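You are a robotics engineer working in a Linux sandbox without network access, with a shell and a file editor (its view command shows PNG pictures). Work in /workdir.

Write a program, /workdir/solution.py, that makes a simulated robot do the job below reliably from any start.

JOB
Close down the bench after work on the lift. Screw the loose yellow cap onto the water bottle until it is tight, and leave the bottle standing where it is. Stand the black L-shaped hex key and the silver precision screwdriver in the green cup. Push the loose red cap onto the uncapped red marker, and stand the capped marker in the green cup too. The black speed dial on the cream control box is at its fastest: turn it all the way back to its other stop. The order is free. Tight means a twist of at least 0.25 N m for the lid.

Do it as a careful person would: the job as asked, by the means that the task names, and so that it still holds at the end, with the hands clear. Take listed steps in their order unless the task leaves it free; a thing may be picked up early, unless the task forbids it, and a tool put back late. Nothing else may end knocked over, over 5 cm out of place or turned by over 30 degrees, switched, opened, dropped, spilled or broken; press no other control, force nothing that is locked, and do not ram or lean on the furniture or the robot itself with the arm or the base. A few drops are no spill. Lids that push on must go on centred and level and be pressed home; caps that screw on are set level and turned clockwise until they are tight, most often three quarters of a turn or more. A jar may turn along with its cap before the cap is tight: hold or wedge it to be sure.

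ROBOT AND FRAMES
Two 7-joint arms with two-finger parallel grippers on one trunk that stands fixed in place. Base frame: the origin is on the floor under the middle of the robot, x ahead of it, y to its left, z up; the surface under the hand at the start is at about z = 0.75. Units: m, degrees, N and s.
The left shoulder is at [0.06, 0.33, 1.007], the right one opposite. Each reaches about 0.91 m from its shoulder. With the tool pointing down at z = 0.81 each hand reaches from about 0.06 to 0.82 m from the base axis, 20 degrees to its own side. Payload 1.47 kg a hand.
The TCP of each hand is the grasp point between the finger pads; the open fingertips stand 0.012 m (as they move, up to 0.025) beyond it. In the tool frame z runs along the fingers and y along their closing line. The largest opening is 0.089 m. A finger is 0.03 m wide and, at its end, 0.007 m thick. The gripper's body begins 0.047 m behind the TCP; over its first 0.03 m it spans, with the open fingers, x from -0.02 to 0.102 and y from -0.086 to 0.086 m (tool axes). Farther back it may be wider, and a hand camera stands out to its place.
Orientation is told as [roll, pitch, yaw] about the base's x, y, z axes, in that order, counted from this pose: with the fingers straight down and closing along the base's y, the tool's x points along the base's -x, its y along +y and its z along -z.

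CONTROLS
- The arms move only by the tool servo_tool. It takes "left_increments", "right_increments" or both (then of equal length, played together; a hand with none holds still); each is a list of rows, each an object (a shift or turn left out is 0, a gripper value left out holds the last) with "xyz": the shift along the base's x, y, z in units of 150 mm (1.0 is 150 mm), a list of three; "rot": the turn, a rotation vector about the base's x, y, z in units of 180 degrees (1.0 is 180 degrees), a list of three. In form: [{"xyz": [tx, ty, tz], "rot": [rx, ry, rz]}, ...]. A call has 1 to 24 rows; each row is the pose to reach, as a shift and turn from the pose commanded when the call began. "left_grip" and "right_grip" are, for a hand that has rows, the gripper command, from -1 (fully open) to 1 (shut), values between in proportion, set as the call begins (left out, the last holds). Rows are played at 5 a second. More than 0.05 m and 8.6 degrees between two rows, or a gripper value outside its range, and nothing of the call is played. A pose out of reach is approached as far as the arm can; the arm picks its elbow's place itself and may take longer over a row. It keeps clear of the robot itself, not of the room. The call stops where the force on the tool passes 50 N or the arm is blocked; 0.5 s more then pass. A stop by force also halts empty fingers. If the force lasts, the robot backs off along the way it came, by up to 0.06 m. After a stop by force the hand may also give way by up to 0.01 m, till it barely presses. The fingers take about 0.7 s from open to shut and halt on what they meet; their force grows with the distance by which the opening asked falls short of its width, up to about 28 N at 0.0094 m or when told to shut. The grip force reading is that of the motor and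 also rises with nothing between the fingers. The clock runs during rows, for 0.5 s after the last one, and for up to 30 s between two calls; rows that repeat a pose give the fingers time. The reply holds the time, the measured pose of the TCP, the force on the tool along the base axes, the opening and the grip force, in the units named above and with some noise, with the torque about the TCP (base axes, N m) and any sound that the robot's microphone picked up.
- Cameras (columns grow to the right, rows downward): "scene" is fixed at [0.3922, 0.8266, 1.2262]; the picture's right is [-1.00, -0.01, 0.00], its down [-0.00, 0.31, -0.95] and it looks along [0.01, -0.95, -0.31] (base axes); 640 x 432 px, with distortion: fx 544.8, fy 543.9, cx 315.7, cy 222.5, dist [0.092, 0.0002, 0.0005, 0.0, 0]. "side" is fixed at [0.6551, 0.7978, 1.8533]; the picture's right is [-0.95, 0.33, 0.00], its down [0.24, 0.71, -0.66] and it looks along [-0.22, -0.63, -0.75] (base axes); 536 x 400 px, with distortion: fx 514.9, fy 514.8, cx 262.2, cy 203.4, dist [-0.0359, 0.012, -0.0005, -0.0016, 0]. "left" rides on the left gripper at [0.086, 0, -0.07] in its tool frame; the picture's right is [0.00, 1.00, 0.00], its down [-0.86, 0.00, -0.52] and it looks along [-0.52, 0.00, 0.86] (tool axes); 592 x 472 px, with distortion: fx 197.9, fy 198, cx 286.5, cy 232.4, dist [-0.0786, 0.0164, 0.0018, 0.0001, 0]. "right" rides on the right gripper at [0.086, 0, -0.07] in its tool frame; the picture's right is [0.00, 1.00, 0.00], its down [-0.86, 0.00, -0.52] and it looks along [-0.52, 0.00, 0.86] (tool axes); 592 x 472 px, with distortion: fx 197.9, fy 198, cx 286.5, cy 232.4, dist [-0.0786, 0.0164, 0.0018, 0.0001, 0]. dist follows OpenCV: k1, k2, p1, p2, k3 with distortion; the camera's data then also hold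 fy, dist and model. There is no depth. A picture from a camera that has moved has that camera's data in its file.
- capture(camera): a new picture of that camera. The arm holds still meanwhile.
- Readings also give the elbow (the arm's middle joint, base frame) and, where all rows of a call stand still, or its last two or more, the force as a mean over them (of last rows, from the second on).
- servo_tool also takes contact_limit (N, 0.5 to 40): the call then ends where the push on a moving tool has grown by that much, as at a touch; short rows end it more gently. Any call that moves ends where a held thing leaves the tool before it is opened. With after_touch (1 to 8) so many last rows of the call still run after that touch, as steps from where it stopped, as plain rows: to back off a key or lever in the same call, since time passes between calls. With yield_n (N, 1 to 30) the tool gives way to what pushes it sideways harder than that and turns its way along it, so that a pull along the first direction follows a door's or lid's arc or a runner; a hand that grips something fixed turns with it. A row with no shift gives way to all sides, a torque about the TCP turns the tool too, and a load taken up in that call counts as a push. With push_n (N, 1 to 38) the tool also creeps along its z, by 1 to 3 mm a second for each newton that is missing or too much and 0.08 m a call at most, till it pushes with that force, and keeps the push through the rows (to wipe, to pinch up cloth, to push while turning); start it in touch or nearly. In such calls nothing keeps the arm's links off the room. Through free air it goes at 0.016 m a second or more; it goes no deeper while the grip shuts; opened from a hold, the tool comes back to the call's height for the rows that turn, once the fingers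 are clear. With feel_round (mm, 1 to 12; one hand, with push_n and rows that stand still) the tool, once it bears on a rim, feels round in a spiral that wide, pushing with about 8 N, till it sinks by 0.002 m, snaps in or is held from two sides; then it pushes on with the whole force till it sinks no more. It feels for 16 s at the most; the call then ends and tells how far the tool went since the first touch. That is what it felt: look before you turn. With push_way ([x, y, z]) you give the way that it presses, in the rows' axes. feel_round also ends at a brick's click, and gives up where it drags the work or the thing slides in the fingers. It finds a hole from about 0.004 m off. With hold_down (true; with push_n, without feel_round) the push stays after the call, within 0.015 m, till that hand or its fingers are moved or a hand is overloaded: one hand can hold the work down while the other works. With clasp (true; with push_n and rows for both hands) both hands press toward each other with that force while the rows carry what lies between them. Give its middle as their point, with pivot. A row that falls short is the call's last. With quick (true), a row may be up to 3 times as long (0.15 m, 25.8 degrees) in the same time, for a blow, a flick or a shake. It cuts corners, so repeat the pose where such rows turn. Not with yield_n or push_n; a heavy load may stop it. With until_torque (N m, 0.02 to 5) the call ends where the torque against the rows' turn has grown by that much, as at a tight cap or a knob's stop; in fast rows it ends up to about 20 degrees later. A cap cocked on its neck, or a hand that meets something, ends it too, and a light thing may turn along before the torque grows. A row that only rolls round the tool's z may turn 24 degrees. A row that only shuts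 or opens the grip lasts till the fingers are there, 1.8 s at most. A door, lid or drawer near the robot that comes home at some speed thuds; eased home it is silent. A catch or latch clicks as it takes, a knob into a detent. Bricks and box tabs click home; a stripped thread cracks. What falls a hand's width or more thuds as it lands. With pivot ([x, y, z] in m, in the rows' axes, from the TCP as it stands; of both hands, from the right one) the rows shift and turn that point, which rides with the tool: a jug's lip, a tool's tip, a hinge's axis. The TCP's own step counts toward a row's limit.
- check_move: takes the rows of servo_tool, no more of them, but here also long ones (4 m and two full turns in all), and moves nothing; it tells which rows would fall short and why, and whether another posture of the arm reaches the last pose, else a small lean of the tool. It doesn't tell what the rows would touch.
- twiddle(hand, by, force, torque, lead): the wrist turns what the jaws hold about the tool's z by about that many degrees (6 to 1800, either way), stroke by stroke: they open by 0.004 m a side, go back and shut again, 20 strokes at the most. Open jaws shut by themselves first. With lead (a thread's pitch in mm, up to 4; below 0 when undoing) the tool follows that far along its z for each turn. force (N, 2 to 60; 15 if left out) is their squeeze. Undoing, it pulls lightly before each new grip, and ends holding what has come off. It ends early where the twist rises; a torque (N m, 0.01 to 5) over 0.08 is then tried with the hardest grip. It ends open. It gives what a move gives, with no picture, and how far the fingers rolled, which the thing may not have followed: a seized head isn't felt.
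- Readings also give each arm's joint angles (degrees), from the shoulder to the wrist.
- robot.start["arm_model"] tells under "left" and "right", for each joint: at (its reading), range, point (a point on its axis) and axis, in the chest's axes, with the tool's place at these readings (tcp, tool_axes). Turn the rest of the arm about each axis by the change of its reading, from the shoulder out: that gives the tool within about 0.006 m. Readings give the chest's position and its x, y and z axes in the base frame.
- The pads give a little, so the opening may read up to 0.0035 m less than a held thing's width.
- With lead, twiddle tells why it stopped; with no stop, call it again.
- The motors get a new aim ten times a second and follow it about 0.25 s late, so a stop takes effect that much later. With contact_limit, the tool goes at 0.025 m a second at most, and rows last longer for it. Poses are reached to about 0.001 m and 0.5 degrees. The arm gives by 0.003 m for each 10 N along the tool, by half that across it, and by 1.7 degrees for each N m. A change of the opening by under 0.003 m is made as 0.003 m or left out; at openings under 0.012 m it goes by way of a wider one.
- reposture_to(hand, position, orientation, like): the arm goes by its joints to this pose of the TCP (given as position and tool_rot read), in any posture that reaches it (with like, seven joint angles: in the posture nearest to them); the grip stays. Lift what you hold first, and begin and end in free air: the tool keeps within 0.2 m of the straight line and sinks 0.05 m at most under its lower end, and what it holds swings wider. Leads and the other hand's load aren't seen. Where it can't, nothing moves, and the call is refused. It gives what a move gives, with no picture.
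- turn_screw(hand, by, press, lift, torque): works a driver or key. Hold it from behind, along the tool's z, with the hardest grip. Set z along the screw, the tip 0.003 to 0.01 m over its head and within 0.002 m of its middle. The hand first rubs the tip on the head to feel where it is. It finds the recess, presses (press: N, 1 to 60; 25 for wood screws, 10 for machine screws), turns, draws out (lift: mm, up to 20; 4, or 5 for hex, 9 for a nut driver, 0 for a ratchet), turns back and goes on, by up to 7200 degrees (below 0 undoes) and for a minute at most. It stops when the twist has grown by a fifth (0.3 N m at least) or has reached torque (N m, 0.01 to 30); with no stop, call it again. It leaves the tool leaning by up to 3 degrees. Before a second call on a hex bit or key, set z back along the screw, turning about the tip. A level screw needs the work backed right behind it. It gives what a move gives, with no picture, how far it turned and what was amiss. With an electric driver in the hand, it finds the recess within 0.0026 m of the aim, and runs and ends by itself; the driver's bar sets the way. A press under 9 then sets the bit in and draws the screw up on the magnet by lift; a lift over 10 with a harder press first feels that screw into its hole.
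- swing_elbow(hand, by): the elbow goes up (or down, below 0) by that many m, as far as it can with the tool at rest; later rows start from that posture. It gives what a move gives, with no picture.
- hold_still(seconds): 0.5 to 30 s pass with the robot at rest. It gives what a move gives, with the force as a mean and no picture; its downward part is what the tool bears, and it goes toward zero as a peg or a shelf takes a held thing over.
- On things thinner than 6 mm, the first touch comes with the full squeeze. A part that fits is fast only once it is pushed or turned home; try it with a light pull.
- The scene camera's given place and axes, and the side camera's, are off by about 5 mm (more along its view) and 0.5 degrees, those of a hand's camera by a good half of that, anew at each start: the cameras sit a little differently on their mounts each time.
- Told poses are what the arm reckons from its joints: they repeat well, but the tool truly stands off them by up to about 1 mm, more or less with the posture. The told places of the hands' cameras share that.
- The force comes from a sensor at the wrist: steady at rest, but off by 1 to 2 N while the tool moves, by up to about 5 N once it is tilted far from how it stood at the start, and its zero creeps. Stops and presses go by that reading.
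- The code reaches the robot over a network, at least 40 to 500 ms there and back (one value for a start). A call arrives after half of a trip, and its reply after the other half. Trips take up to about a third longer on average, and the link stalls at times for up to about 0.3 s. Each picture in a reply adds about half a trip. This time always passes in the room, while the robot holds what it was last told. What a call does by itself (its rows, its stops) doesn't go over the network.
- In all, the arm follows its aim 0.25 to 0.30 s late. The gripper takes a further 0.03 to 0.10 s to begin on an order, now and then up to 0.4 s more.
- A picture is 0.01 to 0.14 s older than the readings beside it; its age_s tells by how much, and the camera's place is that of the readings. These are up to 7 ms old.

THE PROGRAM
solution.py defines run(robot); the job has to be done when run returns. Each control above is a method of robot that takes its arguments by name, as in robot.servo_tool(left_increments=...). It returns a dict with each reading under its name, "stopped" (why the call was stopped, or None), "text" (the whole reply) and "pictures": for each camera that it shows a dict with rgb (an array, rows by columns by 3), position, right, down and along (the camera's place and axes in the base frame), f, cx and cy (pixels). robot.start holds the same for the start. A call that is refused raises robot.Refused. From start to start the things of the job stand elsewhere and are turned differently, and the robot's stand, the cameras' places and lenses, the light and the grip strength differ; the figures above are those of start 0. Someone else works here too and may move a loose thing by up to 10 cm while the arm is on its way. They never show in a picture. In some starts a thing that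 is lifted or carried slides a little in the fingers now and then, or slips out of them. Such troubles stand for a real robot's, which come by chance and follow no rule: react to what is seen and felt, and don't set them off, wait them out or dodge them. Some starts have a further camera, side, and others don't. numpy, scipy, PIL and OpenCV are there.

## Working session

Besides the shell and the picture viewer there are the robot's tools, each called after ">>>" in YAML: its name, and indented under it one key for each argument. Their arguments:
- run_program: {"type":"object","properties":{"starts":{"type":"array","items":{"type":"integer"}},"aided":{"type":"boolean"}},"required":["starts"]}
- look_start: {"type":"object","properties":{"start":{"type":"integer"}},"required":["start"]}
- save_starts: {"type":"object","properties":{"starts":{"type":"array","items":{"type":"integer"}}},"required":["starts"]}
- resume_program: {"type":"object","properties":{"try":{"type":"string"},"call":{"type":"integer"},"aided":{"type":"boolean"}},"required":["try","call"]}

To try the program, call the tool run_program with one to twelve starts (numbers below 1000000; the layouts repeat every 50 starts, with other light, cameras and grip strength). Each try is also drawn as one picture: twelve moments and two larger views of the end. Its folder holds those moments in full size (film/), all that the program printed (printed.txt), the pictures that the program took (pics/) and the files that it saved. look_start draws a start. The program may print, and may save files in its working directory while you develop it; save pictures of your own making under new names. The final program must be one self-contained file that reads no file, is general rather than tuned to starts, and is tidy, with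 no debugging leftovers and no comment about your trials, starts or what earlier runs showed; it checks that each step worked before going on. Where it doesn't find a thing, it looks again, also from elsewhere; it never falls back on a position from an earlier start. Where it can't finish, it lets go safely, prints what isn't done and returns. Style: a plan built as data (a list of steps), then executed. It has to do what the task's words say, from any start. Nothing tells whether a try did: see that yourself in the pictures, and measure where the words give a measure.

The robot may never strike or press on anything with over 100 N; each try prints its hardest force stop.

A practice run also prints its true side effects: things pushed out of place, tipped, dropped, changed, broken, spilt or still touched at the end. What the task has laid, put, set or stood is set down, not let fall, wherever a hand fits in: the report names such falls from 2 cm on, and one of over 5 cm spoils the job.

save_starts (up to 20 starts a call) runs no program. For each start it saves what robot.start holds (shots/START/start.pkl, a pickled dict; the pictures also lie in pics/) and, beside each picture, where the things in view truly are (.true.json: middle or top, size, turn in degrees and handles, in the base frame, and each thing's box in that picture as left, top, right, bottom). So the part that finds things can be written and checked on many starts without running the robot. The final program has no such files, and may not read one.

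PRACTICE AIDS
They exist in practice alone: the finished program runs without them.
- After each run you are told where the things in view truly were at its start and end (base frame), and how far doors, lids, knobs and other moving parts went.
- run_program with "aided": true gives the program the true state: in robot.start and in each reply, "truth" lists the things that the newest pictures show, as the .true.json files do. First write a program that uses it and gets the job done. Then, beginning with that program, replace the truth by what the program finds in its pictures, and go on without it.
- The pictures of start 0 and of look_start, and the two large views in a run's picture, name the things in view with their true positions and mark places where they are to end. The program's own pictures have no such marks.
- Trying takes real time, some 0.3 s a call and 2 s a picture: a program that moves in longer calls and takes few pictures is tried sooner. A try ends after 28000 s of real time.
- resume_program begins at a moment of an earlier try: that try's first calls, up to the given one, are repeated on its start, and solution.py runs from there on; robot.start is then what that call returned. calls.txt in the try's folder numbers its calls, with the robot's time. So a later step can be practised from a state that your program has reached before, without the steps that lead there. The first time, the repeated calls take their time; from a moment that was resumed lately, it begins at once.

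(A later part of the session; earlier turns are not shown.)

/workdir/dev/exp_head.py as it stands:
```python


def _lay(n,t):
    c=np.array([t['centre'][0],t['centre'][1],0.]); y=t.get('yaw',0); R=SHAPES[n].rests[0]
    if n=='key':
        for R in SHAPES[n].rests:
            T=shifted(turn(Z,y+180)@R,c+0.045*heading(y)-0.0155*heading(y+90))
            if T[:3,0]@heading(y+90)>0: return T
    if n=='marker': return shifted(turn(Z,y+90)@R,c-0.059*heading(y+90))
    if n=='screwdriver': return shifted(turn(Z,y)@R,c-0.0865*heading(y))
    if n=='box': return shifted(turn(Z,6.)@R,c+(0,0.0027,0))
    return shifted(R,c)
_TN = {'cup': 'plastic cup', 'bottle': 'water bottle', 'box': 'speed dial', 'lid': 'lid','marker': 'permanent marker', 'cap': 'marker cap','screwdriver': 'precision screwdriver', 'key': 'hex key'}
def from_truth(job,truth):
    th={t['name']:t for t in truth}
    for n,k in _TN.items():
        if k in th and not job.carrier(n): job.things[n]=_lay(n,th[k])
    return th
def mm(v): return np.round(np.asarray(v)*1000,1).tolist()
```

>>> run_program:
  starts: [21,50,52,53,54,55,56,57]
  aided: true

```text
start 21: the program ran to its end; ended at 575 s after 250 calls; force stops 0; side effects: none; picture: runs/031_start21/film.png
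truly, at the start (base frame, m): water bottle middle [0.409, -0.022, 0.856], turned 173.0 degrees; hex key middle [0.543, 0.213, 0.752], turned 148.0 degrees; plastic cup middle [0.57, 0.1, 0.8], turned -90.0 degrees; permanent marker middle [0.449, 0.05, 0.759], turned -90.0 degrees; precision screwdriver middle [0.499, -0.219, 0.759], turned 139.0 degrees; speed dial middle [0.742, 0.047, 0.804], turned to 70.0 degrees (shut 0.0, open 70.0); marker cap middle [0.37, 0.211, 0.773], turned -90.0 degrees
truly, at the end (base frame, m): water bottle middle [0.409, -0.021, 0.856], turned 171.0 degrees; hex key middle [0.569, 0.091, 0.798], turned -10.0 degrees; plastic cup middle [0.573, 0.101, 0.8], turned -91.0 degrees; permanent marker middle [0.567, 0.117, 0.813], turned -173.0 degrees; precision screwdriver middle [0.569, 0.09, 0.837], turned -4.0 degrees; speed dial middle [0.742, 0.047, 0.804], turned to 0.0 degrees (shut 0.0, open 70.0); network plug tab middle [0.434, -0.609, 0.77], turned to -0.0 degrees (shut 0.0, open 14.0); network plug middle [0.434, -0.608, 0.762], turned -174.0 degrees; ctrl key middle [0.43, -0.651, 0.774], slid to -0.0 (shut 0.0, open 0.002); fn key middle [0.432, -0.672, 0.774], slid to -0.0 (shut 0.0, open 0.002); shift key middle [0.449, -0.658, 0.774], slid to -0.0 (shut 0.0, open 0.002); caps key middle [0.467, -0.651, 0.774], slid to -0.0 (shut 0.0, open 0.002); super key middle [0.434, -0.69, 0.774], slid to -0.0 (shut 0.0, open 0.002); tab key middle [0.485, -0.647, 0.774], slid to -0.0 (shut 0.0, open 0.002); z key middle [0.452, -0.688, 0.774], slid to -0.0 (shut 0.0, open 0.002); a key middle [0.47, -0.677, 0.774], slid to -0.0 (shut 0.0, open 0.002)
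truly, parts that move: speed dial turns from 0 (shut) to 70 (open) degrees: 70 at the start, -0 to 70 on the way, 0 at the end; power switch turns from 0 (shut) to 20 (open) degrees: 20 at the start, 20 to 20 on the way, 20 at the end; down button slides from 0 (shut) to 3 (open) mm: -0 at the start, -0 to -0 on the way, -0 at the end; backtick key slides from 0 (shut) to 2 (open) mm: -0 at the start, -0 to -0 on the way, -0 at the end; ctrl key slides from 0 (shut) to 2 (open) mm: -0 at the start, -0 to -0 on the way, -0 at the end; tab key slides from 0 (shut) to 2 (open) mm: -0 at the start, -0 to -0 on the way, -0 at the end; probe button slides from 0 (shut) to 3 (open) mm: -0 at the start, -0 to -0 on the way, -0 at the end; up button slides from 0 (shut) to 3 (open) mm: -0 at the start, -0 to -0 on the way, -0 at the end
done: screw the lid onto the bottle
done: turn the speed dial to slow
done: stand the hex key in the cup
done: stand the screwdriver in the cup
done: push the cap onto the marker
done: stand the marker in the cup

start 50: the program ran to its end; ended at 706 s after 314 calls; force stops 0; side effects: marker is still touched; marker/cap is still touched; picture: runs/031_start50/film.png
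truly, at the start (base frame, m): water bottle middle [0.534, -0.026, 0.856], turned 8.0 degrees; hex key middle [0.342, 0.097, 0.752], turned 86.0 degrees; plastic cup middle [0.439, -0.018, 0.8], turned 14.0 degrees; permanent marker middle [0.449, 0.1, 0.759], turned -90.0 degrees; precision screwdriver middle [0.409, -0.152, 0.759], turned -161.0 degrees; speed dial middle [0.742, 0.097, 0.804], turned to 70.0 degrees (shut 0.0, open 70.0); marker cap middle [0.37, 0.261, 0.773], turned -90.0 degrees; short test block middle [0.65, 0.3, 0.787], turned -93.0 degrees
truly, at the end (base frame, m): water bottle middle [0.535, -0.026, 0.856], turned 6.0 degrees; hex key middle [0.45, -0.03, 0.8], turned -144.0 degrees; plastic cup middle [0.439, -0.023, 0.8], turned 15.0 degrees; permanent marker middle [0.62, 0.06, 0.829], turned 147.0 degrees; precision screwdriver middle [0.434, -0.014, 0.837], turned 167.0 degrees; speed dial middle [0.741, 0.098, 0.804], turned to 0.0 degrees (shut 0.0, open 70.0); marker cap middle [0.299, 0.518, 1.055], turned 66.0 degrees; probe button middle [0.74, 0.14, 0.798], slid to -0.0 (shut 0.0, open 0.003); down button middle [0.737, 0.173, 0.798], slid to -0.0 (shut 0.0, open 0.003); cycle button middle [0.769, 0.143, 0.798], slid to -0.0 (shut 0.0, open 0.003); usb stick middle [0.614, -0.017, 0.754], turned -20.0 degrees; up button middle [0.766, 0.176, 0.798], slid to -0.0 (shut 0.0, open 0.003); emergency stop middle [0.8, 0.103, 0.815], slid to 0.0 (shut 0.0, open 0.007); jog box middle [0.777, 0.161, 0.773], turned -84.0 degrees; power switch middle [0.742, 0.219, 0.798], turned to 20.0 degrees (shut 0.0, open 20.0); lid middle [0.535, -0.026, 0.96], turned 80.0 degrees
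truly, parts that move: speed dial turns from 0 (shut) to 70 (open) degrees: 70 at the start, -0 to 70 on the way, 0 at the end; power switch turns from 0 (shut) to 20 (open) degrees: 20 at the start, 20 to 20 on the way, 20 at the end; down button slides from 0 (shut) to 3 (open) mm: -0 at the start, -0 to -0 on the way, -0 at the end; probe button slides from 0 (shut) to 3 (open) mm: -0 at the start, -0 to -0 on the way, -0 at the end; up button slides from 0 (shut) to 3 (open) mm: -0 at the start, -0 to -0 on the way, -0 at the end; ctrl key slides from 0 (shut) to 2 (open) mm: -0 at the start, -0 to -0 on the way, -0 at the end; backtick key slides from 0 (shut) to 2 (open) mm: -0 at the start, -0 to -0 on the way, -0 at the end; tab key slides from 0 (shut) to 2 (open) mm: -0 at the start, -0 to -0 on the way, -0 at the end
stand the screwdriver in the cup: the screwdriver slipped from the fingers
push the cap onto the marker: the marker slipped from the fingers
push the cap onto the marker: the marker is not to be seen
push the cap onto the marker: the marker is not to be seen
push the cap onto the marker: the marker is not to be seen
push the cap onto the marker: found no way to bring cap and marker together
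push the cap onto the marker: found no way to bring cap and marker together
push the cap onto the marker: found no way to bring cap and marker together
push the cap onto the marker: found no way to bring cap and marker together
let go: found no place to set down the marker
done: screw the lid onto the bottle
done: turn the speed dial to slow
done: stand the hex key in the cup
done: stand the screwdriver in the cup
NOT done: push the cap onto the marker
NOT done: stand the marker in the cup

start 52: the program ran to its end; ended at 592 s after 249 calls; force stops 0; side effects: none; picture: runs/031_start52/film.png
truly, at the start (base frame, m): water bottle middle [0.382, -0.077, 0.856], turned 35.0 degrees; hex key middle [0.475, 0.398, 0.752], turned -35.0 degrees; plastic cup middle [0.567, 0.241, 0.8], turned -118.0 degrees; permanent marker middle [0.449, 0.1, 0.759], turned -90.0 degrees; precision screwdriver middle [0.486, -0.105, 0.759], turned 73.0 degrees; speed dial middle [0.742, 0.097, 0.804], turned to 70.0 degrees (shut 0.0, open 70.0); marker cap middle [0.37, 0.261, 0.773], turned -90.0 degrees; usb stick middle [0.614, -0.017, 0.754], turned -20.0 degrees; lid middle [0.65, -0.1, 0.756], turned -90.0 degrees
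truly, at the end (base frame, m): water bottle middle [0.381, -0.077, 0.856], turned 34.0 degrees; hex key middle [0.568, 0.248, 0.802], turned -58.0 degrees; plastic cup middle [0.567, 0.241, 0.8], turned -118.0 degrees; permanent marker middle [0.578, 0.25, 0.813], turned 147.0 degrees; precision screwdriver middle [0.57, 0.226, 0.837], turned -68.0 degrees; speed dial middle [0.742, 0.097, 0.804], turned to 0.0 degrees (shut 0.0, open 70.0); network plug tab middle [0.434, -0.559, 0.77], turned to -0.0 degrees (shut 0.0, open 14.0); ctrl key middle [0.43, -0.601, 0.774], slid to -0.0 (shut 0.0, open 0.002); network plug middle [0.434, -0.558, 0.762], turned -174.0 degrees; fn key middle [0.432, -0.622, 0.774], slid to -0.0 (shut 0.0, open 0.002); shift key middle [0.449, -0.608, 0.774], slid to -0.0 (shut 0.0, open 0.002); super key middle [0.434, -0.64, 0.774], slid to -0.0 (shut 0.0, open 0.002); caps key middle [0.467, -0.601, 0.774], slid to -0.0 (shut 0.0, open 0.002); z key middle [0.452, -0.638, 0.774], slid to -0.0 (shut 0.0, open 0.002); alt key middle [0.436, -0.659, 0.774], slid to -0.0 (shut 0.0, open 0.002); tab key middle [0.485, -0.597, 0.774], slid to -0.0 (shut 0.0, open 0.002)
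truly, parts that move: speed dial turns from 0 (shut) to 70 (open) degrees: 70 at the start, -0 to 70 on the way, 0 at the end; power switch turns from 0 (shut) to 20 (open) degrees: 20 at the start, 20 to 20 on the way, 20 at the end; down button slides from 0 (shut) to 3 (open) mm: -0 at the start, -0 to -0 on the way, -0 at the end; probe button slides from 0 (shut) to 3 (open) mm: -0 at the start, -0 to -0 on the way, -0 at the end; up button slides from 0 (shut) to 3 (open) mm: -0 at the start, -0 to -0 on the way, -0 at the end; ctrl key slides from 0 (shut) to 2 (open) mm: -0 at the start, -0 to -0 on the way, -0 at the end; backtick key slides from 0 (shut) to 2 (open) mm: -0 at the start, -0 to -0 on the way, -0 at the end; tab key slides from 0 (shut) to 2 (open) mm: -0 at the start, -0 to -0 on the way, -0 at the end
stand the screwdriver in the cup: the screwdriver slipped from the fingers
done: screw the lid onto the bottle
done: turn the speed dial to slow
done: stand the hex key in the cup
done: stand the screwdriver in the cup
done: push the cap onto the marker
done: stand the marker in the cup

start 53: the program ran to its end; ended at 2504 s after 1007 calls; force stops 0; side effects: none; picture: runs/031_start53/film.png
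truly, at the start (base frame, m): water bottle middle [0.456, 0.172, 0.856], turned 38.0 degrees; hex key middle [0.462, 0.321, 0.752], turned 82.0 degrees; plastic cup middle [0.57, 0.1, 0.8], turned -90.0 degrees; permanent marker middle [0.449, 0.05, 0.759], turned -90.0 degrees; precision screwdriver middle [0.564, -0.183, 0.759], turned 84.0 degrees; speed dial middle [0.742, 0.047, 0.804], turned to 70.0 degrees (shut 0.0, open 70.0); marker cap middle [0.37, 0.211, 0.773], turned -90.0 degrees; usb stick middle [0.614, -0.067, 0.754], turned -20.0 degrees
truly, at the end (base frame, m): water bottle middle [0.456, 0.173, 0.856], turned 34.0 degrees; hex key middle [0.581, 0.101, 0.802], turned -171.0 degrees; plastic cup middle [0.57, 0.1, 0.8], turned -90.0 degrees; permanent marker middle [0.567, 0.113, 0.813], turned -5.0 degrees; precision screwdriver middle [0.57, 0.088, 0.837], turned 38.0 degrees; speed dial middle [0.742, 0.047, 0.804], turned to 0.0 degrees (shut 0.0, open 70.0); network plug tab middle [0.434, -0.609, 0.77], turned to -0.0 degrees (shut 0.0, open 14.0); network plug middle [0.434, -0.608, 0.762], turned -174.0 degrees; ctrl key middle [0.43, -0.651, 0.774], slid to -0.0 (shut 0.0, open 0.002); fn key middle [0.432, -0.672, 0.774], slid to -0.0 (shut 0.0, open 0.002); shift key middle [0.449, -0.658, 0.774], slid to -0.0 (shut 0.0, open 0.002); caps key middle [0.467, -0.651, 0.774], slid to -0.0 (shut 0.0, open 0.002); super key middle [0.434, -0.69, 0.774], slid to -0.0 (shut 0.0, open 0.002); tab key middle [0.485, -0.647, 0.774], slid to -0.0 (shut 0.0, open 0.002); z key middle [0.452, -0.688, 0.774], slid to -0.0 (shut 0.0, open 0.002); a key middle [0.47, -0.677, 0.774], slid to -0.0 (shut 0.0, open 0.002)
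truly, parts that move: speed dial turns from 0 (shut) to 70 (open) degrees: 70 at the start, -0 to 70 on the way, 0 at the end; power switch turns from 0 (shut) to 20 (open) degrees: 20 at the start, 20 to 20 on the way, 20 at the end; down button slides from 0 (shut) to 3 (open) mm: -0 at the start, -0 to -0 on the way, -0 at the end; backtick key slides from 0 (shut) to 2 (open) mm: -0 at the start, -0 to -0 on the way, -0 at the end; ctrl key slides from 0 (shut) to 2 (open) mm: -0 at the start, -0 to -0 on the way, -0 at the end; probe button slides from 0 (shut) to 3 (open) mm: -0 at the start, -0 to -0 on the way, -0 at the end; up button slides from 0 (shut) to 3 (open) mm: -0 at the start, -0 to -0 on the way, -0 at the end; cycle button slides from 0 (shut) to 3 (open) mm: -0 at the start, -0 to -0 on the way, -0 at the end
screw the lid onto the bottle: found no place to set down the lid
screw the lid onto the bottle: found no place to set down the lid
screw the lid onto the bottle: found no place to set down the lid
screw the lid onto the bottle: found no place to set down the lid
let go: found no place to set down the lid
turn the speed dial to slow: the dial did not get to its slow stop
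turn the speed dial to slow: the dial did not get to its slow stop
turn the speed dial to slow: the dial did not get to its slow stop
turn the speed dial to slow: the dial did not get to its slow stop
let go: found no place to set down the lid
stand the hex key in the cup: found no place to set down the key
stand the hex key in the cup: found no way to pick up the key
stand the hex key in the cup: found no way to pick up the key
stand the hex key in the cup: found no way to pick up the key
stand the hex key in the cup: the key does not go down into the cup
stand the hex key in the cup: the key does not go down into the cup
stand the hex key in the cup: the key does not go down into the cup
done: screw the lid onto the bottle
done: turn the speed dial to slow
done: stand the hex key in the cup
done: stand the screwdriver in the cup
done: push the cap onto the marker
done: stand the marker in the cup

start 54: the program ran to its end; ended at 895 s after 439 calls; force stops 0; side effects: none; picture: runs/031_start54/film.png
truly, at the start (base frame, m): water bottle middle [0.49, -0.06, 0.856], turned 0.0 degrees; hex key middle [0.453, 0.132, 0.752], turned -114.0 degrees; plastic cup middle [0.616, 0.076, 0.8], turned -172.0 degrees; permanent marker middle [0.499, 0.05, 0.759], turned -90.0 degrees; precision screwdriver middle [0.512, -0.24, 0.759], turned -93.0 degrees; speed dial middle [0.792, 0.047, 0.804], turned to 70.0 degrees (shut 0.0, open 70.0); marker cap middle [0.42, 0.211, 0.773], turned -90.0 degrees
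truly, at the end (base frame, m): water bottle middle [0.488, -0.06, 0.856], turned 5.0 degrees; hex key middle [0.606, 0.076, 0.798], turned -77.0 degrees; plastic cup middle [0.616, 0.076, 0.8], turned -172.0 degrees; permanent marker middle [0.631, 0.08, 0.813], turned 128.0 degrees; precision screwdriver middle [0.604, 0.082, 0.837], turned -128.0 degrees; speed dial middle [0.791, 0.048, 0.804], turned to -0.0 degrees (shut 0.0, open 70.0); network plug tab middle [0.484, -0.609, 0.77], turned to -0.0 degrees (shut 0.0, open 14.0); network plug middle [0.484, -0.608, 0.762], turned -174.0 degrees; ctrl key middle [0.48, -0.651, 0.774], slid to -0.0 (shut 0.0, open 0.002); fn key middle [0.482, -0.672, 0.774], slid to -0.0 (shut 0.0, open 0.002); shift key middle [0.499, -0.658, 0.774], slid to -0.0 (shut 0.0, open 0.002); super key middle [0.484, -0.69, 0.774], slid to -0.0 (shut 0.0, open 0.002); caps key middle [0.517, -0.651, 0.774], slid to -0.0 (shut 0.0, open 0.002); z key middle [0.502, -0.688, 0.774], slid to -0.0 (shut 0.0, open 0.002); alt key middle [0.486, -0.709, 0.774], slid to -0.0 (shut 0.0, open 0.002); tab key middle [0.535, -0.647, 0.774], slid to -0.0 (shut 0.0, open 0.002)
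truly, parts that move: speed dial turns from 0 (shut) to 70 (open) degrees: 70 at the start, -0 to 70 on the way, -0 at the end; down button slides from 0 (shut) to 3 (open) mm: -0 at the start, -0 to -0 on the way, -0 at the end; power switch turns from 0 (shut) to 20 (open) degrees: 20 at the start, 20 to 20 on the way, 20 at the end; probe button slides from 0 (shut) to 3 (open) mm: -0 at the start, -0 to -0 on the way, -0 at the end; up button slides from 0 (shut) to 3 (open) mm: -0 at the start, -0 to -0 on the way, -0 at the end; cycle button slides from 0 (shut) to 3 (open) mm: -0 at the start, -0 to -0 on the way, -0 at the end; emergency stop slides from 0 (shut) to 7 (open) mm: 0 at the start, 0 to 0 on the way, 0 at the end; tab key slides from 0 (shut) to 2 (open) mm: -0 at the start, -0 to -0 on the way, -0 at the end
screw the lid onto the bottle: the lid slipped from the fingers
screw the lid onto the bottle: the fingers missed the lid on the bottle
screw the lid onto the bottle: the left hand did not get through: it fell short
done: screw the lid onto the bottle
done: turn the speed dial to slow
done: stand the hex key in the cup
done: stand the screwdriver in the cup
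done: push the cap onto the marker
done: stand the marker in the cup

start 55: the program ran to its end; ended at 536 s after 225 calls; force stops 0; side effects: none; picture: runs/031_start55/film.png
truly, at the start (base frame, m): water bottle middle [0.484, -0.03, 0.856], turned 46.0 degrees; hex key middle [0.488, 0.215, 0.752], turned -166.0 degrees; plastic cup middle [0.57, 0.1, 0.8], turned -90.0 degrees; permanent marker middle [0.449, 0.05, 0.759], turned -90.0 degrees; precision screwdriver middle [0.438, -0.276, 0.759], turned -18.0 degrees; speed dial middle [0.742, 0.047, 0.804], turned to 70.0 degrees (shut 0.0, open 70.0); marker cap middle [0.37, 0.211, 0.773], turned -90.0 degrees
truly, at the end (base frame, m): water bottle middle [0.484, -0.03, 0.856], turned 47.0 degrees; hex key middle [0.569, 0.107, 0.802], turned -120.0 degrees; plastic cup middle [0.57, 0.099, 0.8], turned -90.0 degrees; permanent marker middle [0.582, 0.095, 0.813], turned 6.0 degrees; precision screwdriver middle [0.562, 0.113, 0.837], turned 89.0 degrees; speed dial middle [0.742, 0.047, 0.804], turned to 0.0 degrees (shut 0.0, open 70.0); network plug tab middle [0.434, -0.609, 0.77], turned to -0.0 degrees (shut 0.0, open 14.0); network plug middle [0.434, -0.608, 0.762], turned -174.0 degrees; ctrl key middle [0.43, -0.651, 0.774], slid to -0.0 (shut 0.0, open 0.002); fn key middle [0.432, -0.672, 0.774], slid to -0.0 (shut 0.0, open 0.002); shift key middle [0.449, -0.658, 0.774], slid to -0.0 (shut 0.0, open 0.002); caps key middle [0.467, -0.651, 0.774], slid to -0.0 (shut 0.0, open 0.002); super key middle [0.434, -0.69, 0.774], slid to -0.0 (shut 0.0, open 0.002); tab key middle [0.485, -0.647, 0.774], slid to -0.0 (shut 0.0, open 0.002); z key middle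 [0.452, -0.688, 0.774], slid to -0.0 (shut 0.0, open 0.002); a key middle [0.47, -0.677, 0.774], slid to -0.0 (shut 0.0, open 0.002)
truly, parts that move: speed dial turns from 0 (shut) to 70 (open) degrees: 70 at the start, -0 to 70 on the way, 0 at the end; power switch turns from 0 (shut) to 20 (open) degrees: 20 at the start, 20 to 20 on the way, 20 at the end; down button slides from 0 (shut) to 3 (open) mm: -0 at the start, -0 to -0 on the way, -0 at the end; backtick key slides from 0 (shut) to 2 (open) mm: -0 at the start, -0 to -0 on the way, -0 at the end; ctrl key slides from 0 (shut) to 2 (open) mm: -0 at the start, -0 to -0 on the way, -0 at the end; probe button slides from 0 (shut) to 3 (open) mm: -0 at the start, -0 to -0 on the way, -0 at the end; up button slides from 0 (shut) to 3 (open) mm: -0 at the start, -0 to -0 on the way, -0 at the end; cycle button slides from 0 (shut) to 3 (open) mm: -0 at the start, -0 to -0 on the way, -0 at the end
done: screw the lid onto the bottle
done: turn the speed dial to slow
done: stand the hex key in the cup
done: stand the screwdriver in the cup
done: push the cap onto the marker
done: stand the marker in the cup

start 56: the program ran to its end; ended at 507 s after 245 calls; force stops 1, the hardest at 50 N; side effects: none; picture: runs/031_start56/film.png
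truly, at the start (base frame, m): water bottle middle [0.568, -0.303, 0.856], turned 146.0 degrees; hex key middle [0.468, 0.364, 0.752], turned -178.0 degrees; plastic cup middle [0.474, -0.107, 0.8], turned -124.0 degrees; permanent marker middle [0.449, 0.0, 0.759], turned -90.0 degrees; precision screwdriver middle [0.349, -0.47, 0.759], turned -101.0 degrees; speed dial middle [0.742, -0.003, 0.804], turned to 70.0 degrees (shut 0.0, open 70.0); marker cap middle [0.37, 0.161, 0.773], turned -90.0 degrees; short test block middle [0.65, 0.2, 0.787], turned -93.0 degrees; usb stick middle [0.614, -0.117, 0.754], turned -20.0 degrees; down button middle [0.738, 0.073, 0.798], slid to -0.0 (shut 0.0, open 0.003); probe button middle [0.741, 0.04, 0.798], slid to -0.0 (shut 0.0, open 0.003)
truly, at the end (base frame, m): water bottle middle [0.568, -0.303, 0.856], turned 146.0 degrees; hex key middle [0.465, -0.097, 0.799], turned -15.0 degrees; plastic cup middle [0.474, -0.107, 0.8], turned -124.0 degrees; permanent marker middle [0.487, -0.116, 0.813], turned -136.0 degrees; precision screwdriver middle [0.471, -0.091, 0.837], turned 62.0 degrees; speed dial middle [0.742, -0.003, 0.804], turned to -0.0 degrees (shut 0.0, open 70.0); lid middle [0.568, -0.303, 0.96], turned 130.0 degrees; network plug tab middle [0.434, -0.659, 0.77], turned to -0.0 degrees (shut 0.0, open 14.0); network plug middle [0.434, -0.658, 0.762], turned -174.0 degrees; ctrl key middle [0.43, -0.701, 0.774], slid to -0.0 (shut 0.0, open 0.002); shift key middle [0.449, -0.708, 0.774], slid to -0.0 (shut 0.0, open 0.002); fn key middle [0.432, -0.722, 0.774], slid to -0.0 (shut 0.0, open 0.002); caps key middle [0.467, -0.701, 0.774], slid to -0.0 (shut 0.0, open 0.002); tab key middle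 [0.485, -0.697, 0.774], slid to -0.0 (shut 0.0, open 0.002); super key middle [0.434, -0.74, 0.774], slid to -0.0 (shut 0.0, open 0.002); backtick key middle [0.503, -0.69, 0.774], slid to -0.0 (shut 0.0, open 0.002)
truly, parts that move: speed dial turns from 0 (shut) to 70 (open) degrees: 70 at the start, -0 to 70 on the way, -0 at the end; down button slides from 0 (shut) to 3 (open) mm: -0 at the start, -0 to -0 on the way, -0 at the end; probe button slides from 0 (shut) to 3 (open) mm: -0 at the start, -0 to -0 on the way, -0 at the end; power switch turns from 0 (shut) to 20 (open) degrees: 20 at the start, 20 to 20 on the way, 20 at the end; up button slides from 0 (shut) to 3 (open) mm: -0 at the start, -0 to -0 on the way, -0 at the end; cycle button slides from 0 (shut) to 3 (open) mm: -0 at the start, -0 to -0 on the way, -0 at the end; emergency stop slides from 0 (shut) to 7 (open) mm: 0 at the start, 0 to 0 on the way, 0 at the end; esc key slides from 0 (shut) to 2 (open) mm: -0 at the start, -0 to -0 on the way, -0 at the end
done: screw the lid onto the bottle
done: turn the speed dial to slow
done: stand the hex key in the cup
done: stand the screwdriver in the cup
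done: push the cap onto the marker
done: stand the marker in the cup

start 57: the program ran to its end; ended at 474 s after 205 calls; force stops 0; side effects: none; picture: runs/031_start57/film.png
truly, at the start (base frame, m): water bottle middle [0.464, -0.097, 0.856], turned 46.0 degrees; hex key middle [0.434, 0.181, 0.752], turned 95.0 degrees; plastic cup middle [0.501, 0.282, 0.8], turned -2.0 degrees; permanent marker middle [0.399, 0.1, 0.759], turned -90.0 degrees; precision screwdriver middle [0.326, -0.127, 0.759], turned -135.0 degrees; speed dial middle [0.692, 0.097, 0.804], turned to 70.0 degrees (shut 0.0, open 70.0); marker cap middle [0.32, 0.261, 0.773], turned -90.0 degrees
truly, at the end (base frame, m): water bottle middle [0.464, -0.097, 0.856], turned 46.0 degrees; hex key middle [0.488, 0.277, 0.8], turned 30.0 degrees; plastic cup middle [0.501, 0.282, 0.8], turned -2.0 degrees; permanent marker middle [0.483, 0.275, 0.817], turned 97.0 degrees; precision screwdriver middle [0.506, 0.296, 0.837], turned 115.0 degrees; speed dial middle [0.691, 0.098, 0.804], turned to -0.0 degrees (shut 0.0, open 70.0); network plug tab middle [0.384, -0.559, 0.77], turned to -0.0 degrees (shut 0.0, open 14.0); ctrl key middle [0.38, -0.601, 0.774], slid to -0.0 (shut 0.0, open 0.002); network plug middle [0.384, -0.558, 0.762], turned -174.0 degrees; fn key middle [0.382, -0.622, 0.774], slid to -0.0 (shut 0.0, open 0.002); shift key middle [0.399, -0.608, 0.774], slid to -0.0 (shut 0.0, open 0.002); caps key middle [0.417, -0.601, 0.774], slid to -0.0 (shut 0.0, open 0.002); super key middle [0.384, -0.64, 0.774], slid to -0.0 (shut 0.0, open 0.002); tab key middle [0.435, -0.597, 0.774], slid to -0.0 (shut 0.0, open 0.002); z key middle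 [0.403, -0.638, 0.774], slid to -0.0 (shut 0.0, open 0.002); a key middle [0.42, -0.627, 0.774], slid to -0.0 (shut 0.0, open 0.002)
truly, parts that move: speed dial turns from 0 (shut) to 70 (open) degrees: 70 at the start, -0 to 70 on the way, -0 at the end; power switch turns from 0 (shut) to 20 (open) degrees: 20 at the start, 20 to 20 on the way, 20 at the end; down button slides from 0 (shut) to 3 (open) mm: -0 at the start, -0 to -0 on the way, -0 at the end; probe button slides from 0 (shut) to 3 (open) mm: -0 at the start, -0 to -0 on the way, -0 at the end; up button slides from 0 (shut) to 3 (open) mm: -0 at the start, -0 to -0 on the way, -0 at the end; cycle button slides from 0 (shut) to 3 (open) mm: -0 at the start, -0 to -0 on the way, -0 at the end; backtick key slides from 0 (shut) to 2 (open) mm: -0 at the start, -0 to -0 on the way, -0 at the end; tab key slides from 0 (shut) to 2 (open) mm: -0 at the start, -0 to -0 on the way, -0 at the end
done: screw the lid onto the bottle
done: turn the speed dial to slow
done: stand the hex key in the cup
done: stand the screwdriver in the cup
done: push the cap onto the marker
done: stand the marker in the cup
```

```bash
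cd /workdir && dev/S 031_start21 031_start50 031_start52 031_start53 031_start54 031_start56 2>&1 | cut -c1-130 | head -120
```

```text
== 031_start21
 49 110 sits False [-0.4,-0.1,212.7] tilt 0.2
 56 127 lid on neck at [407,-21,963] err [0.3,1.1,0.1] tilt 1/0
 68 156 turned True 265 twist 0.40
 78 178 dial True -37.0
 86 194 dial True 36.0
105 241 NO ROUTE right 0
172 405 set_down right
250 575 END wall 687 cpu 66
== 031_start50
 46 100 sits False [-0.2,0,213.3] tilt 0.2
 53 112 lid on neck at [534,-27,963] err [0.1,0.4,0.4] tilt 0/0
 66 138 turned True 265 twist 0.43
 75 155 dial True -37.0
 83 169 dial True 33.0
134 292 TROUBLE the screwdriver slipped from the fingers
162 348 NO ROUTE right 0
203 430 . r 22 rows {} -> [607.3,159,927.8] op 0.0 F [-0.2,0.2,0.3] M [-0.06,-0.04,-0.01] stopped in row 22 (r
204 434 TROUBLE the marker slipped from the fingers
224 475 found marker None (true [0.62,0.06,0.759])
224 475 TROUBLE the marker is not to be seen
242 514 found marker None (true [0.62,0.06,0.759])
242 514 TROUBLE the marker is not to be seen
260 555 found marker None (true [0.62,0.06,0.759])
260 555 TROUBLE the marker is not to be seen
260 555 set_down left
296 621 NO ROUTE right 4
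308 650 NO ROUTE right 5
308 650 TROUBLE found no way to bring cap and marker together
308 650 NO ROUTE right 5
308 650 TROUBLE found no way to bring cap and marker together
310 672 NO ROUTE right 5
310 672 TROUBLE found no way to bring cap and marker together
312 684 NO ROUTE right 5
312 684 TROUBLE found no way to bring cap and marker together
312 684 set_down right
312 684 NO ROUTE right 6
312 684 TROUBLE found no place to set down the marker
314 706 NO ROUTE right 3
314 706 END wall 923 cpu 169
== 031_start52
 47 111 sits False [0.4,-0.3,212.6] tilt 0.1
 54 134 lid on neck at [380,-76,963] err [-1,-0.2,-0.1] tilt 1/0
 66 165 turned True 261 twist 0.40
 75 182 dial True -35.0
 83 197 dial True 35.0
129 321 TROUBLE the screwdriver slipped from the fingers
249 592 END wall 689 cpu 81
== 031_start53
 44 96 sits False [0.3,0.6,212] tilt 0.2
 47 114 sits False [5.7,4.5,202.6] tilt 37.5
 58 123 sits False [1.1,0.7,213.3] tilt 38.5
 61 131 sits False [4.5,1.7,205.5] tilt 36.8
 72 141 sits False [1.1,-1.5,212.3] tilt 33.5
 75 149 sits False [5.1,1.6,205.7] tilt 38.2
 78 154 set_down right
 81 163 NO ROUTE right 6
 81 163 TROUBLE found no place to set down the lid
 81 163 NO ROUTE right 4
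 90 211 NO ROUTE right 8
 92 226 set_down right
 95 234 NO ROUTE right 6
 95 234 TROUBLE found no place to set down the lid
 95 234 NO ROUTE right 4
104 277 NO ROUTE right 8
106 290 set_down right
109 298 NO ROUTE right 6
109 298 TROUBLE found no place to set down the lid
109 298 set_down right
109 298 NO ROUTE right 6
109 298 TROUBLE found no place to set down the lid
109 298 set_down right
109 298 NO ROUTE right 6
109 298 TROUBLE found no place to set down the lid
109 298 NO ROUTE right 4
109 298 NO ROUTE left 6
109 298 TROUBLE the dial did not get to its slow stop
109 298 NO ROUTE right 4
109 298 NO ROUTE left 6
109 298 TROUBLE the dial did not get to its slow stop
109 298 NO ROUTE right 4
109 298 NO ROUTE left 6
109 298 TROUBLE the dial did not get to its slow stop
109 298 NO ROUTE right 4
109 298 NO ROUTE left 6
109 298 TROUBLE the dial did not get to its slow stop
109 298 set_down right
109 298 NO ROUTE right 6
109 298 TROUBLE found no place to set down the lid
109 298 NO ROUTE right 4
122 350 NO ROUTE right 4
122 350 NO ROUTE left 6
122 350 set_down left
122 350 NO ROUTE right 4
122 350 NO ROUTE left 6
122 350 TROUBLE found no place to set down the key
122 350 NO ROUTE right 4
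122 350 NO ROUTE left 6
122 350 set_down left
122 350 NO ROUTE right 4
129 390 NO ROUTE right 4
129 390 NO ROUTE left 5
129 390 NO ROUTE right 4
141 433 slide left
147 439 NO ROUTE right 4
147 439 NO ROUTE left 5
147 439 NO ROUTE right 4
159 484 slide left
165 491 NO ROUTE left 5
177 522 slide left
203 557 NO ROUTE left 5
206 565 NO ROUTE left 1
208 565 NO ROUTE left 1
214 579 NO ROUTE left 1
214 579 found key None (true [0.488,0.412,0.752])
214 579 TROUBLE found no way to pick up the key
234 612 NO ROUTE left 5
241 630 refit key None (true [0.548,0.425,0.752])
245 639 NO ROUTE left 1
247 639 NO ROUTE left 1
```

View /workdir/runs/031_start50/film.png

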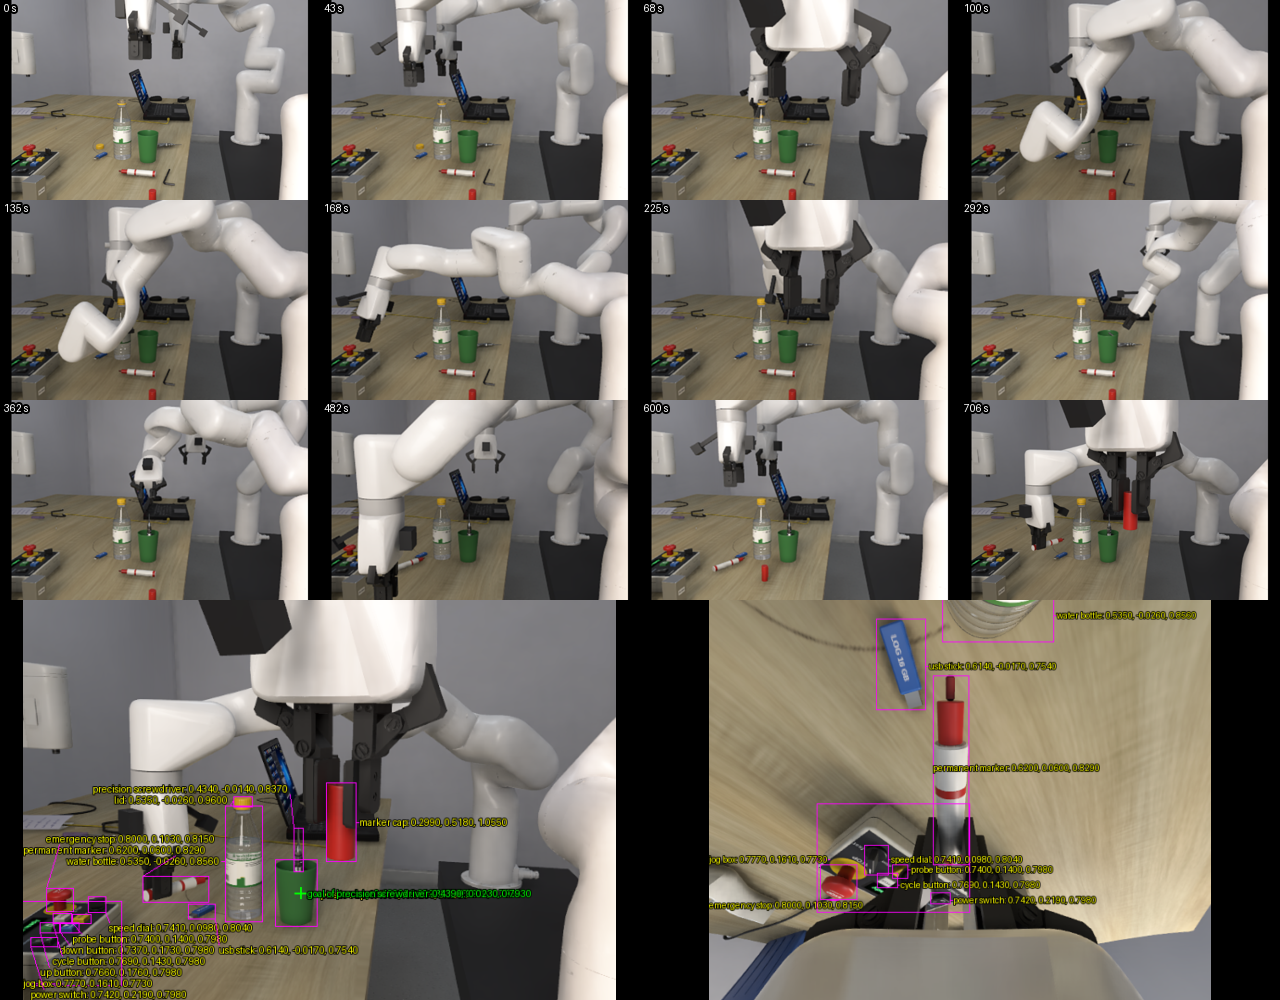

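```bash
cd /workdir && dev/L 031_start50 "cap_marker" 50; cat dev/off.py; ls runs/031_start50/*.pkl | tr '\n' ' ' | sed 's/runs.031_start50.//g'
```

```text
172  370 cap_marker
172  370  take marker
176  384  close_in right marker
177  384  refit marker at [449,101,759] err [0.4,0.9,0] dyaw -0.3
180  388  refit marker at [450,100,759] err [0.6,-0,0] dyaw -0.2
183  393  . r 1 rows {right_grip: 1.0} -> [432.9,99.4,779.7] op 17.6 F [-0.2,0.1,0.2] M [-0.02,-0.01,0] 
184  395  take cap
191  408  close_in left cap
192  408  refit cap at [370,261,773] err [-0.5,0.3,0] tilt 0/0
195  412  refit cap at [370,261,773] err [0.3,0.2,0] tilt 0/0
198  417  . l 1 rows {left_grip: 1.0} -> [370.3,261.1,798.2] op 20.0 F [-0.7,0,0.1] M [0,-0.11,0] 
203  430  . r 22 rows {} -> [607.3,159,927.8] op 0.0 F [-0.2,0.2,0.3] M [-0.06,-0.04,-0.01] ST22 the held thud []
204  434  TROUBLE the marker slipped from the fingers
204  434 recover
205  435 cap_marker
205  435  survey
224  475  TROUBLE the marker is not to be seen
224  475 recover
224  475 cap_marker
224  475  survey
242  514  TROUBLE the marker is not to be seen
242  514 recover
242  514 cap_marker
242  514  survey
260  555  TROUBLE the marker is not to be seen
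260  555 recover
260  555 let_go
260  555  set_down left
266  571  . l 16 rows {cl: 3.0} -> [476.1,136.1,797.9] op 20.0 F [-0.6,-0.5,0.6] M [0.05,-0.1,0.01] ST16 the force  []
269  575  refit cap at [476,138,773] err [-0.3,0.1,0] tilt 0/0
269  575 cap_marker
269  575  survey
284  596  take marker
288  609  close_in right marker
289  609  refit marker at [619,60,759] err [-1.1,-0,-0] dyaw -0.2
292  614  refit marker at [618,60,759] err [-1.5,-0,-0] dyaw -0.1
295  619  . r 1 rows {right_grip: 1.0} -> [639.4,91.5,778.4] op 17.6 F [-0.7,0.6,0] M [-0.1,-0.1,-0.01] 
296  621  take cap
296  621  NO ROUTE right 4
298  631  close_in left cap
299  631  refit cap at [477,139,773] err [0.7,1,0] tilt 0/0
302  635  refit cap at [477,139,773] err [1.3,1.2,0] tilt 0/0
305  641  . l 1 rows {left_grip: 1.0} -> [477.6,139.5,797.6] op 17.6 F [-0.6,-0.5,0.6] M [0.08,-0.1,0] 
308  650  NO ROUTE right 5
308  650  TROUBLE found no way to bring cap and marker together
308  650 recover
308  650 cap_marker
308  650  NO ROUTE right 5
308  650  TROUBLE found no way to bring cap and marker together
308  650 recover
"""Offline: rebuild the job and its views from the pickles of a dev run."""
import sys,pickle,json,glob,time
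exec(''.join(open(f).read() for f in sorted(glob.glob('src/[a-z]_*.py'))))
exec(open('dev/exp_head.py').read())
def load(f): return pickle.load(open(f,'rb'))
S0=load('shots/0/start.pkl')
def rundir(r): return 'runs/'+r
def job_at(r,*ns):
    """job as it was at the last of the looks, and the views"""
    ds=[load(rundir(r)+'/s%03d.pkl'%n) for n in ns]; d=ds[-1]
    class R: start={**S0,**d['state']}
    job=Job(R); job.__dict__.update(d['job']); job.rig.state.update(d['state'])
    job.truth={}
    for x in ds: job.truth.update(x['truth'])
    def st(s):
        if len(s)==5: return s
        h,pic,T,p=s; return (h,pic,T,p[:7],p[7:]) if h=='left' else (h,pic,T,p[7:14],p[:7]+p[14:])
    return job,[job.view(*st(x['stance'])) for x in ds]
def centre(name,T):
    if name=='box': return at(T,(0,-0.0027,0.054))
    if name=='capped marker': return at(T,(0,0,0.059))
    if name=='screwdriver': return at(T,(0,0,0.0865))
    if 'bottle' in name or name=='neck': return at(T,(0,0,0.1065))
    return at(T,SHAPES[name].middle)
_TN.update({'capped marker':'permanent marker','closed bottle':'water bottle','neck':'water bottle'})
def err(job,name,T):
    t=job.truth.get(_TN[name]); return None if t is None or T is None else mm(centre(name,T)-t['centre'])
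def cue_image(v):
    m=v.cues(); im=np.zeros(v.rgb.shape,np.float32)
    for k,c in(('steel',(110,110,110)),('pale',(145,145,145)),('red',(0,0,255)),('yellow',(0,255,255)),('green',(0,200,0)),('blue',(255,60,0))): im+=m[k][...,None]*np.array(c)
    im[v.backed==0]=im[v.backed==0]*0.7+(60,50,0); im[v.seen==0]=im[v.seen==0]*0.5+(80,0,80); return im.clip(0,255).astype(np.uint8)
def tile(v,items,size=380,cue=False,focus=0,pad=25):
    """crop round items[focus] with all items=(name,T) drawn"""
    im=cue_image(v) if cue else v.rgb[...,::-1].astype(np.uint8)
    p=v.project(apply(items[focus][1],SHAPES[items[focus][0]].outline)); p=np.clip(p,0,v.rgb.shape[1::-1]); c=(p.min(0)+p.max(0))/2; s=np.ptp(p,axis=0).max()+2*pad; k=size/s
    M=np.array([[k,0,size/2-k*c[0]],[0,k,size/2-k*c[1]]]); im=cv2.warpAffine(im,M,(size,size),flags=cv2.INTER_CUBIC)
    for j,(n,T) in enumerate(items):
        for piece in pieces_of(n,T):
            if v.depth(piece).min()>0.01:
                q=v.project(piece)@M[:,:2].T+M[:,2]; cv2.polylines(im,[cv2.convexHull(np.round(np.clip(q,-4000,4000)*16).astype(np.int32))],True,[(255,0,255),(255,255,0),(0,255,0)][j%3],1,cv2.LINE_AA,4)
    return im
def sheet(ims,n=4,out='dev/m.png'):
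    ims=list(ims)
    while len(ims)%n: ims.append(ims[0]*0)
    cv2.imwrite(out,np.vstack([np.hstack(ims[k:k+n]) for k in range(0,len(ims),n)]))
def truth_of(i):
    th={}
    for f in glob.glob(f'shots/{i}/pics/*.true.json'):
        for t in json.load(open(f))['things']: th[t['name']]=t
    return th
def looks_of(d): return sorted(int(f[-7:-4]) for f in glob.glob(d+'/s*.pkl'))
clutter.pkl s000.pkl s004.pkl s008.pkl s011.pkl s014.pkl s019.pkl s022.pkl s032.pkl s034.pkl s040.pkl s041.pkl s043.pkl s044.pkl s048.pkl s049.pkl s052.pkl s053.pkl s075.pkl s083.pkl s091.pkl s094.pkl s104.pkl s110.pkl s114.pkl s121.pkl s126.pkl s129.pkl s138.pkl s141.pkl s144.pkl s147.pkl s152.pkl s155.pkl s162.pkl s166.pkl s172.pkl s177.pkl s180.pkl s192.pkl s195.pkl s209.pkl s212.pkl s215.pkl s218.pkl s221.pkl s224.pkl s227.pkl s230.pkl s233.pkl s236.pkl s239.pkl s242.pkl s245.pkl s248.pkl s251.pkl s254.pkl s257.pkl s260.pkl s265.pkl s269.pkl s272.pkl s275.pkl s278.pkl s284.pkl s289.pkl s292.pkl s299.pkl s302.pkl s900.pkl 
```

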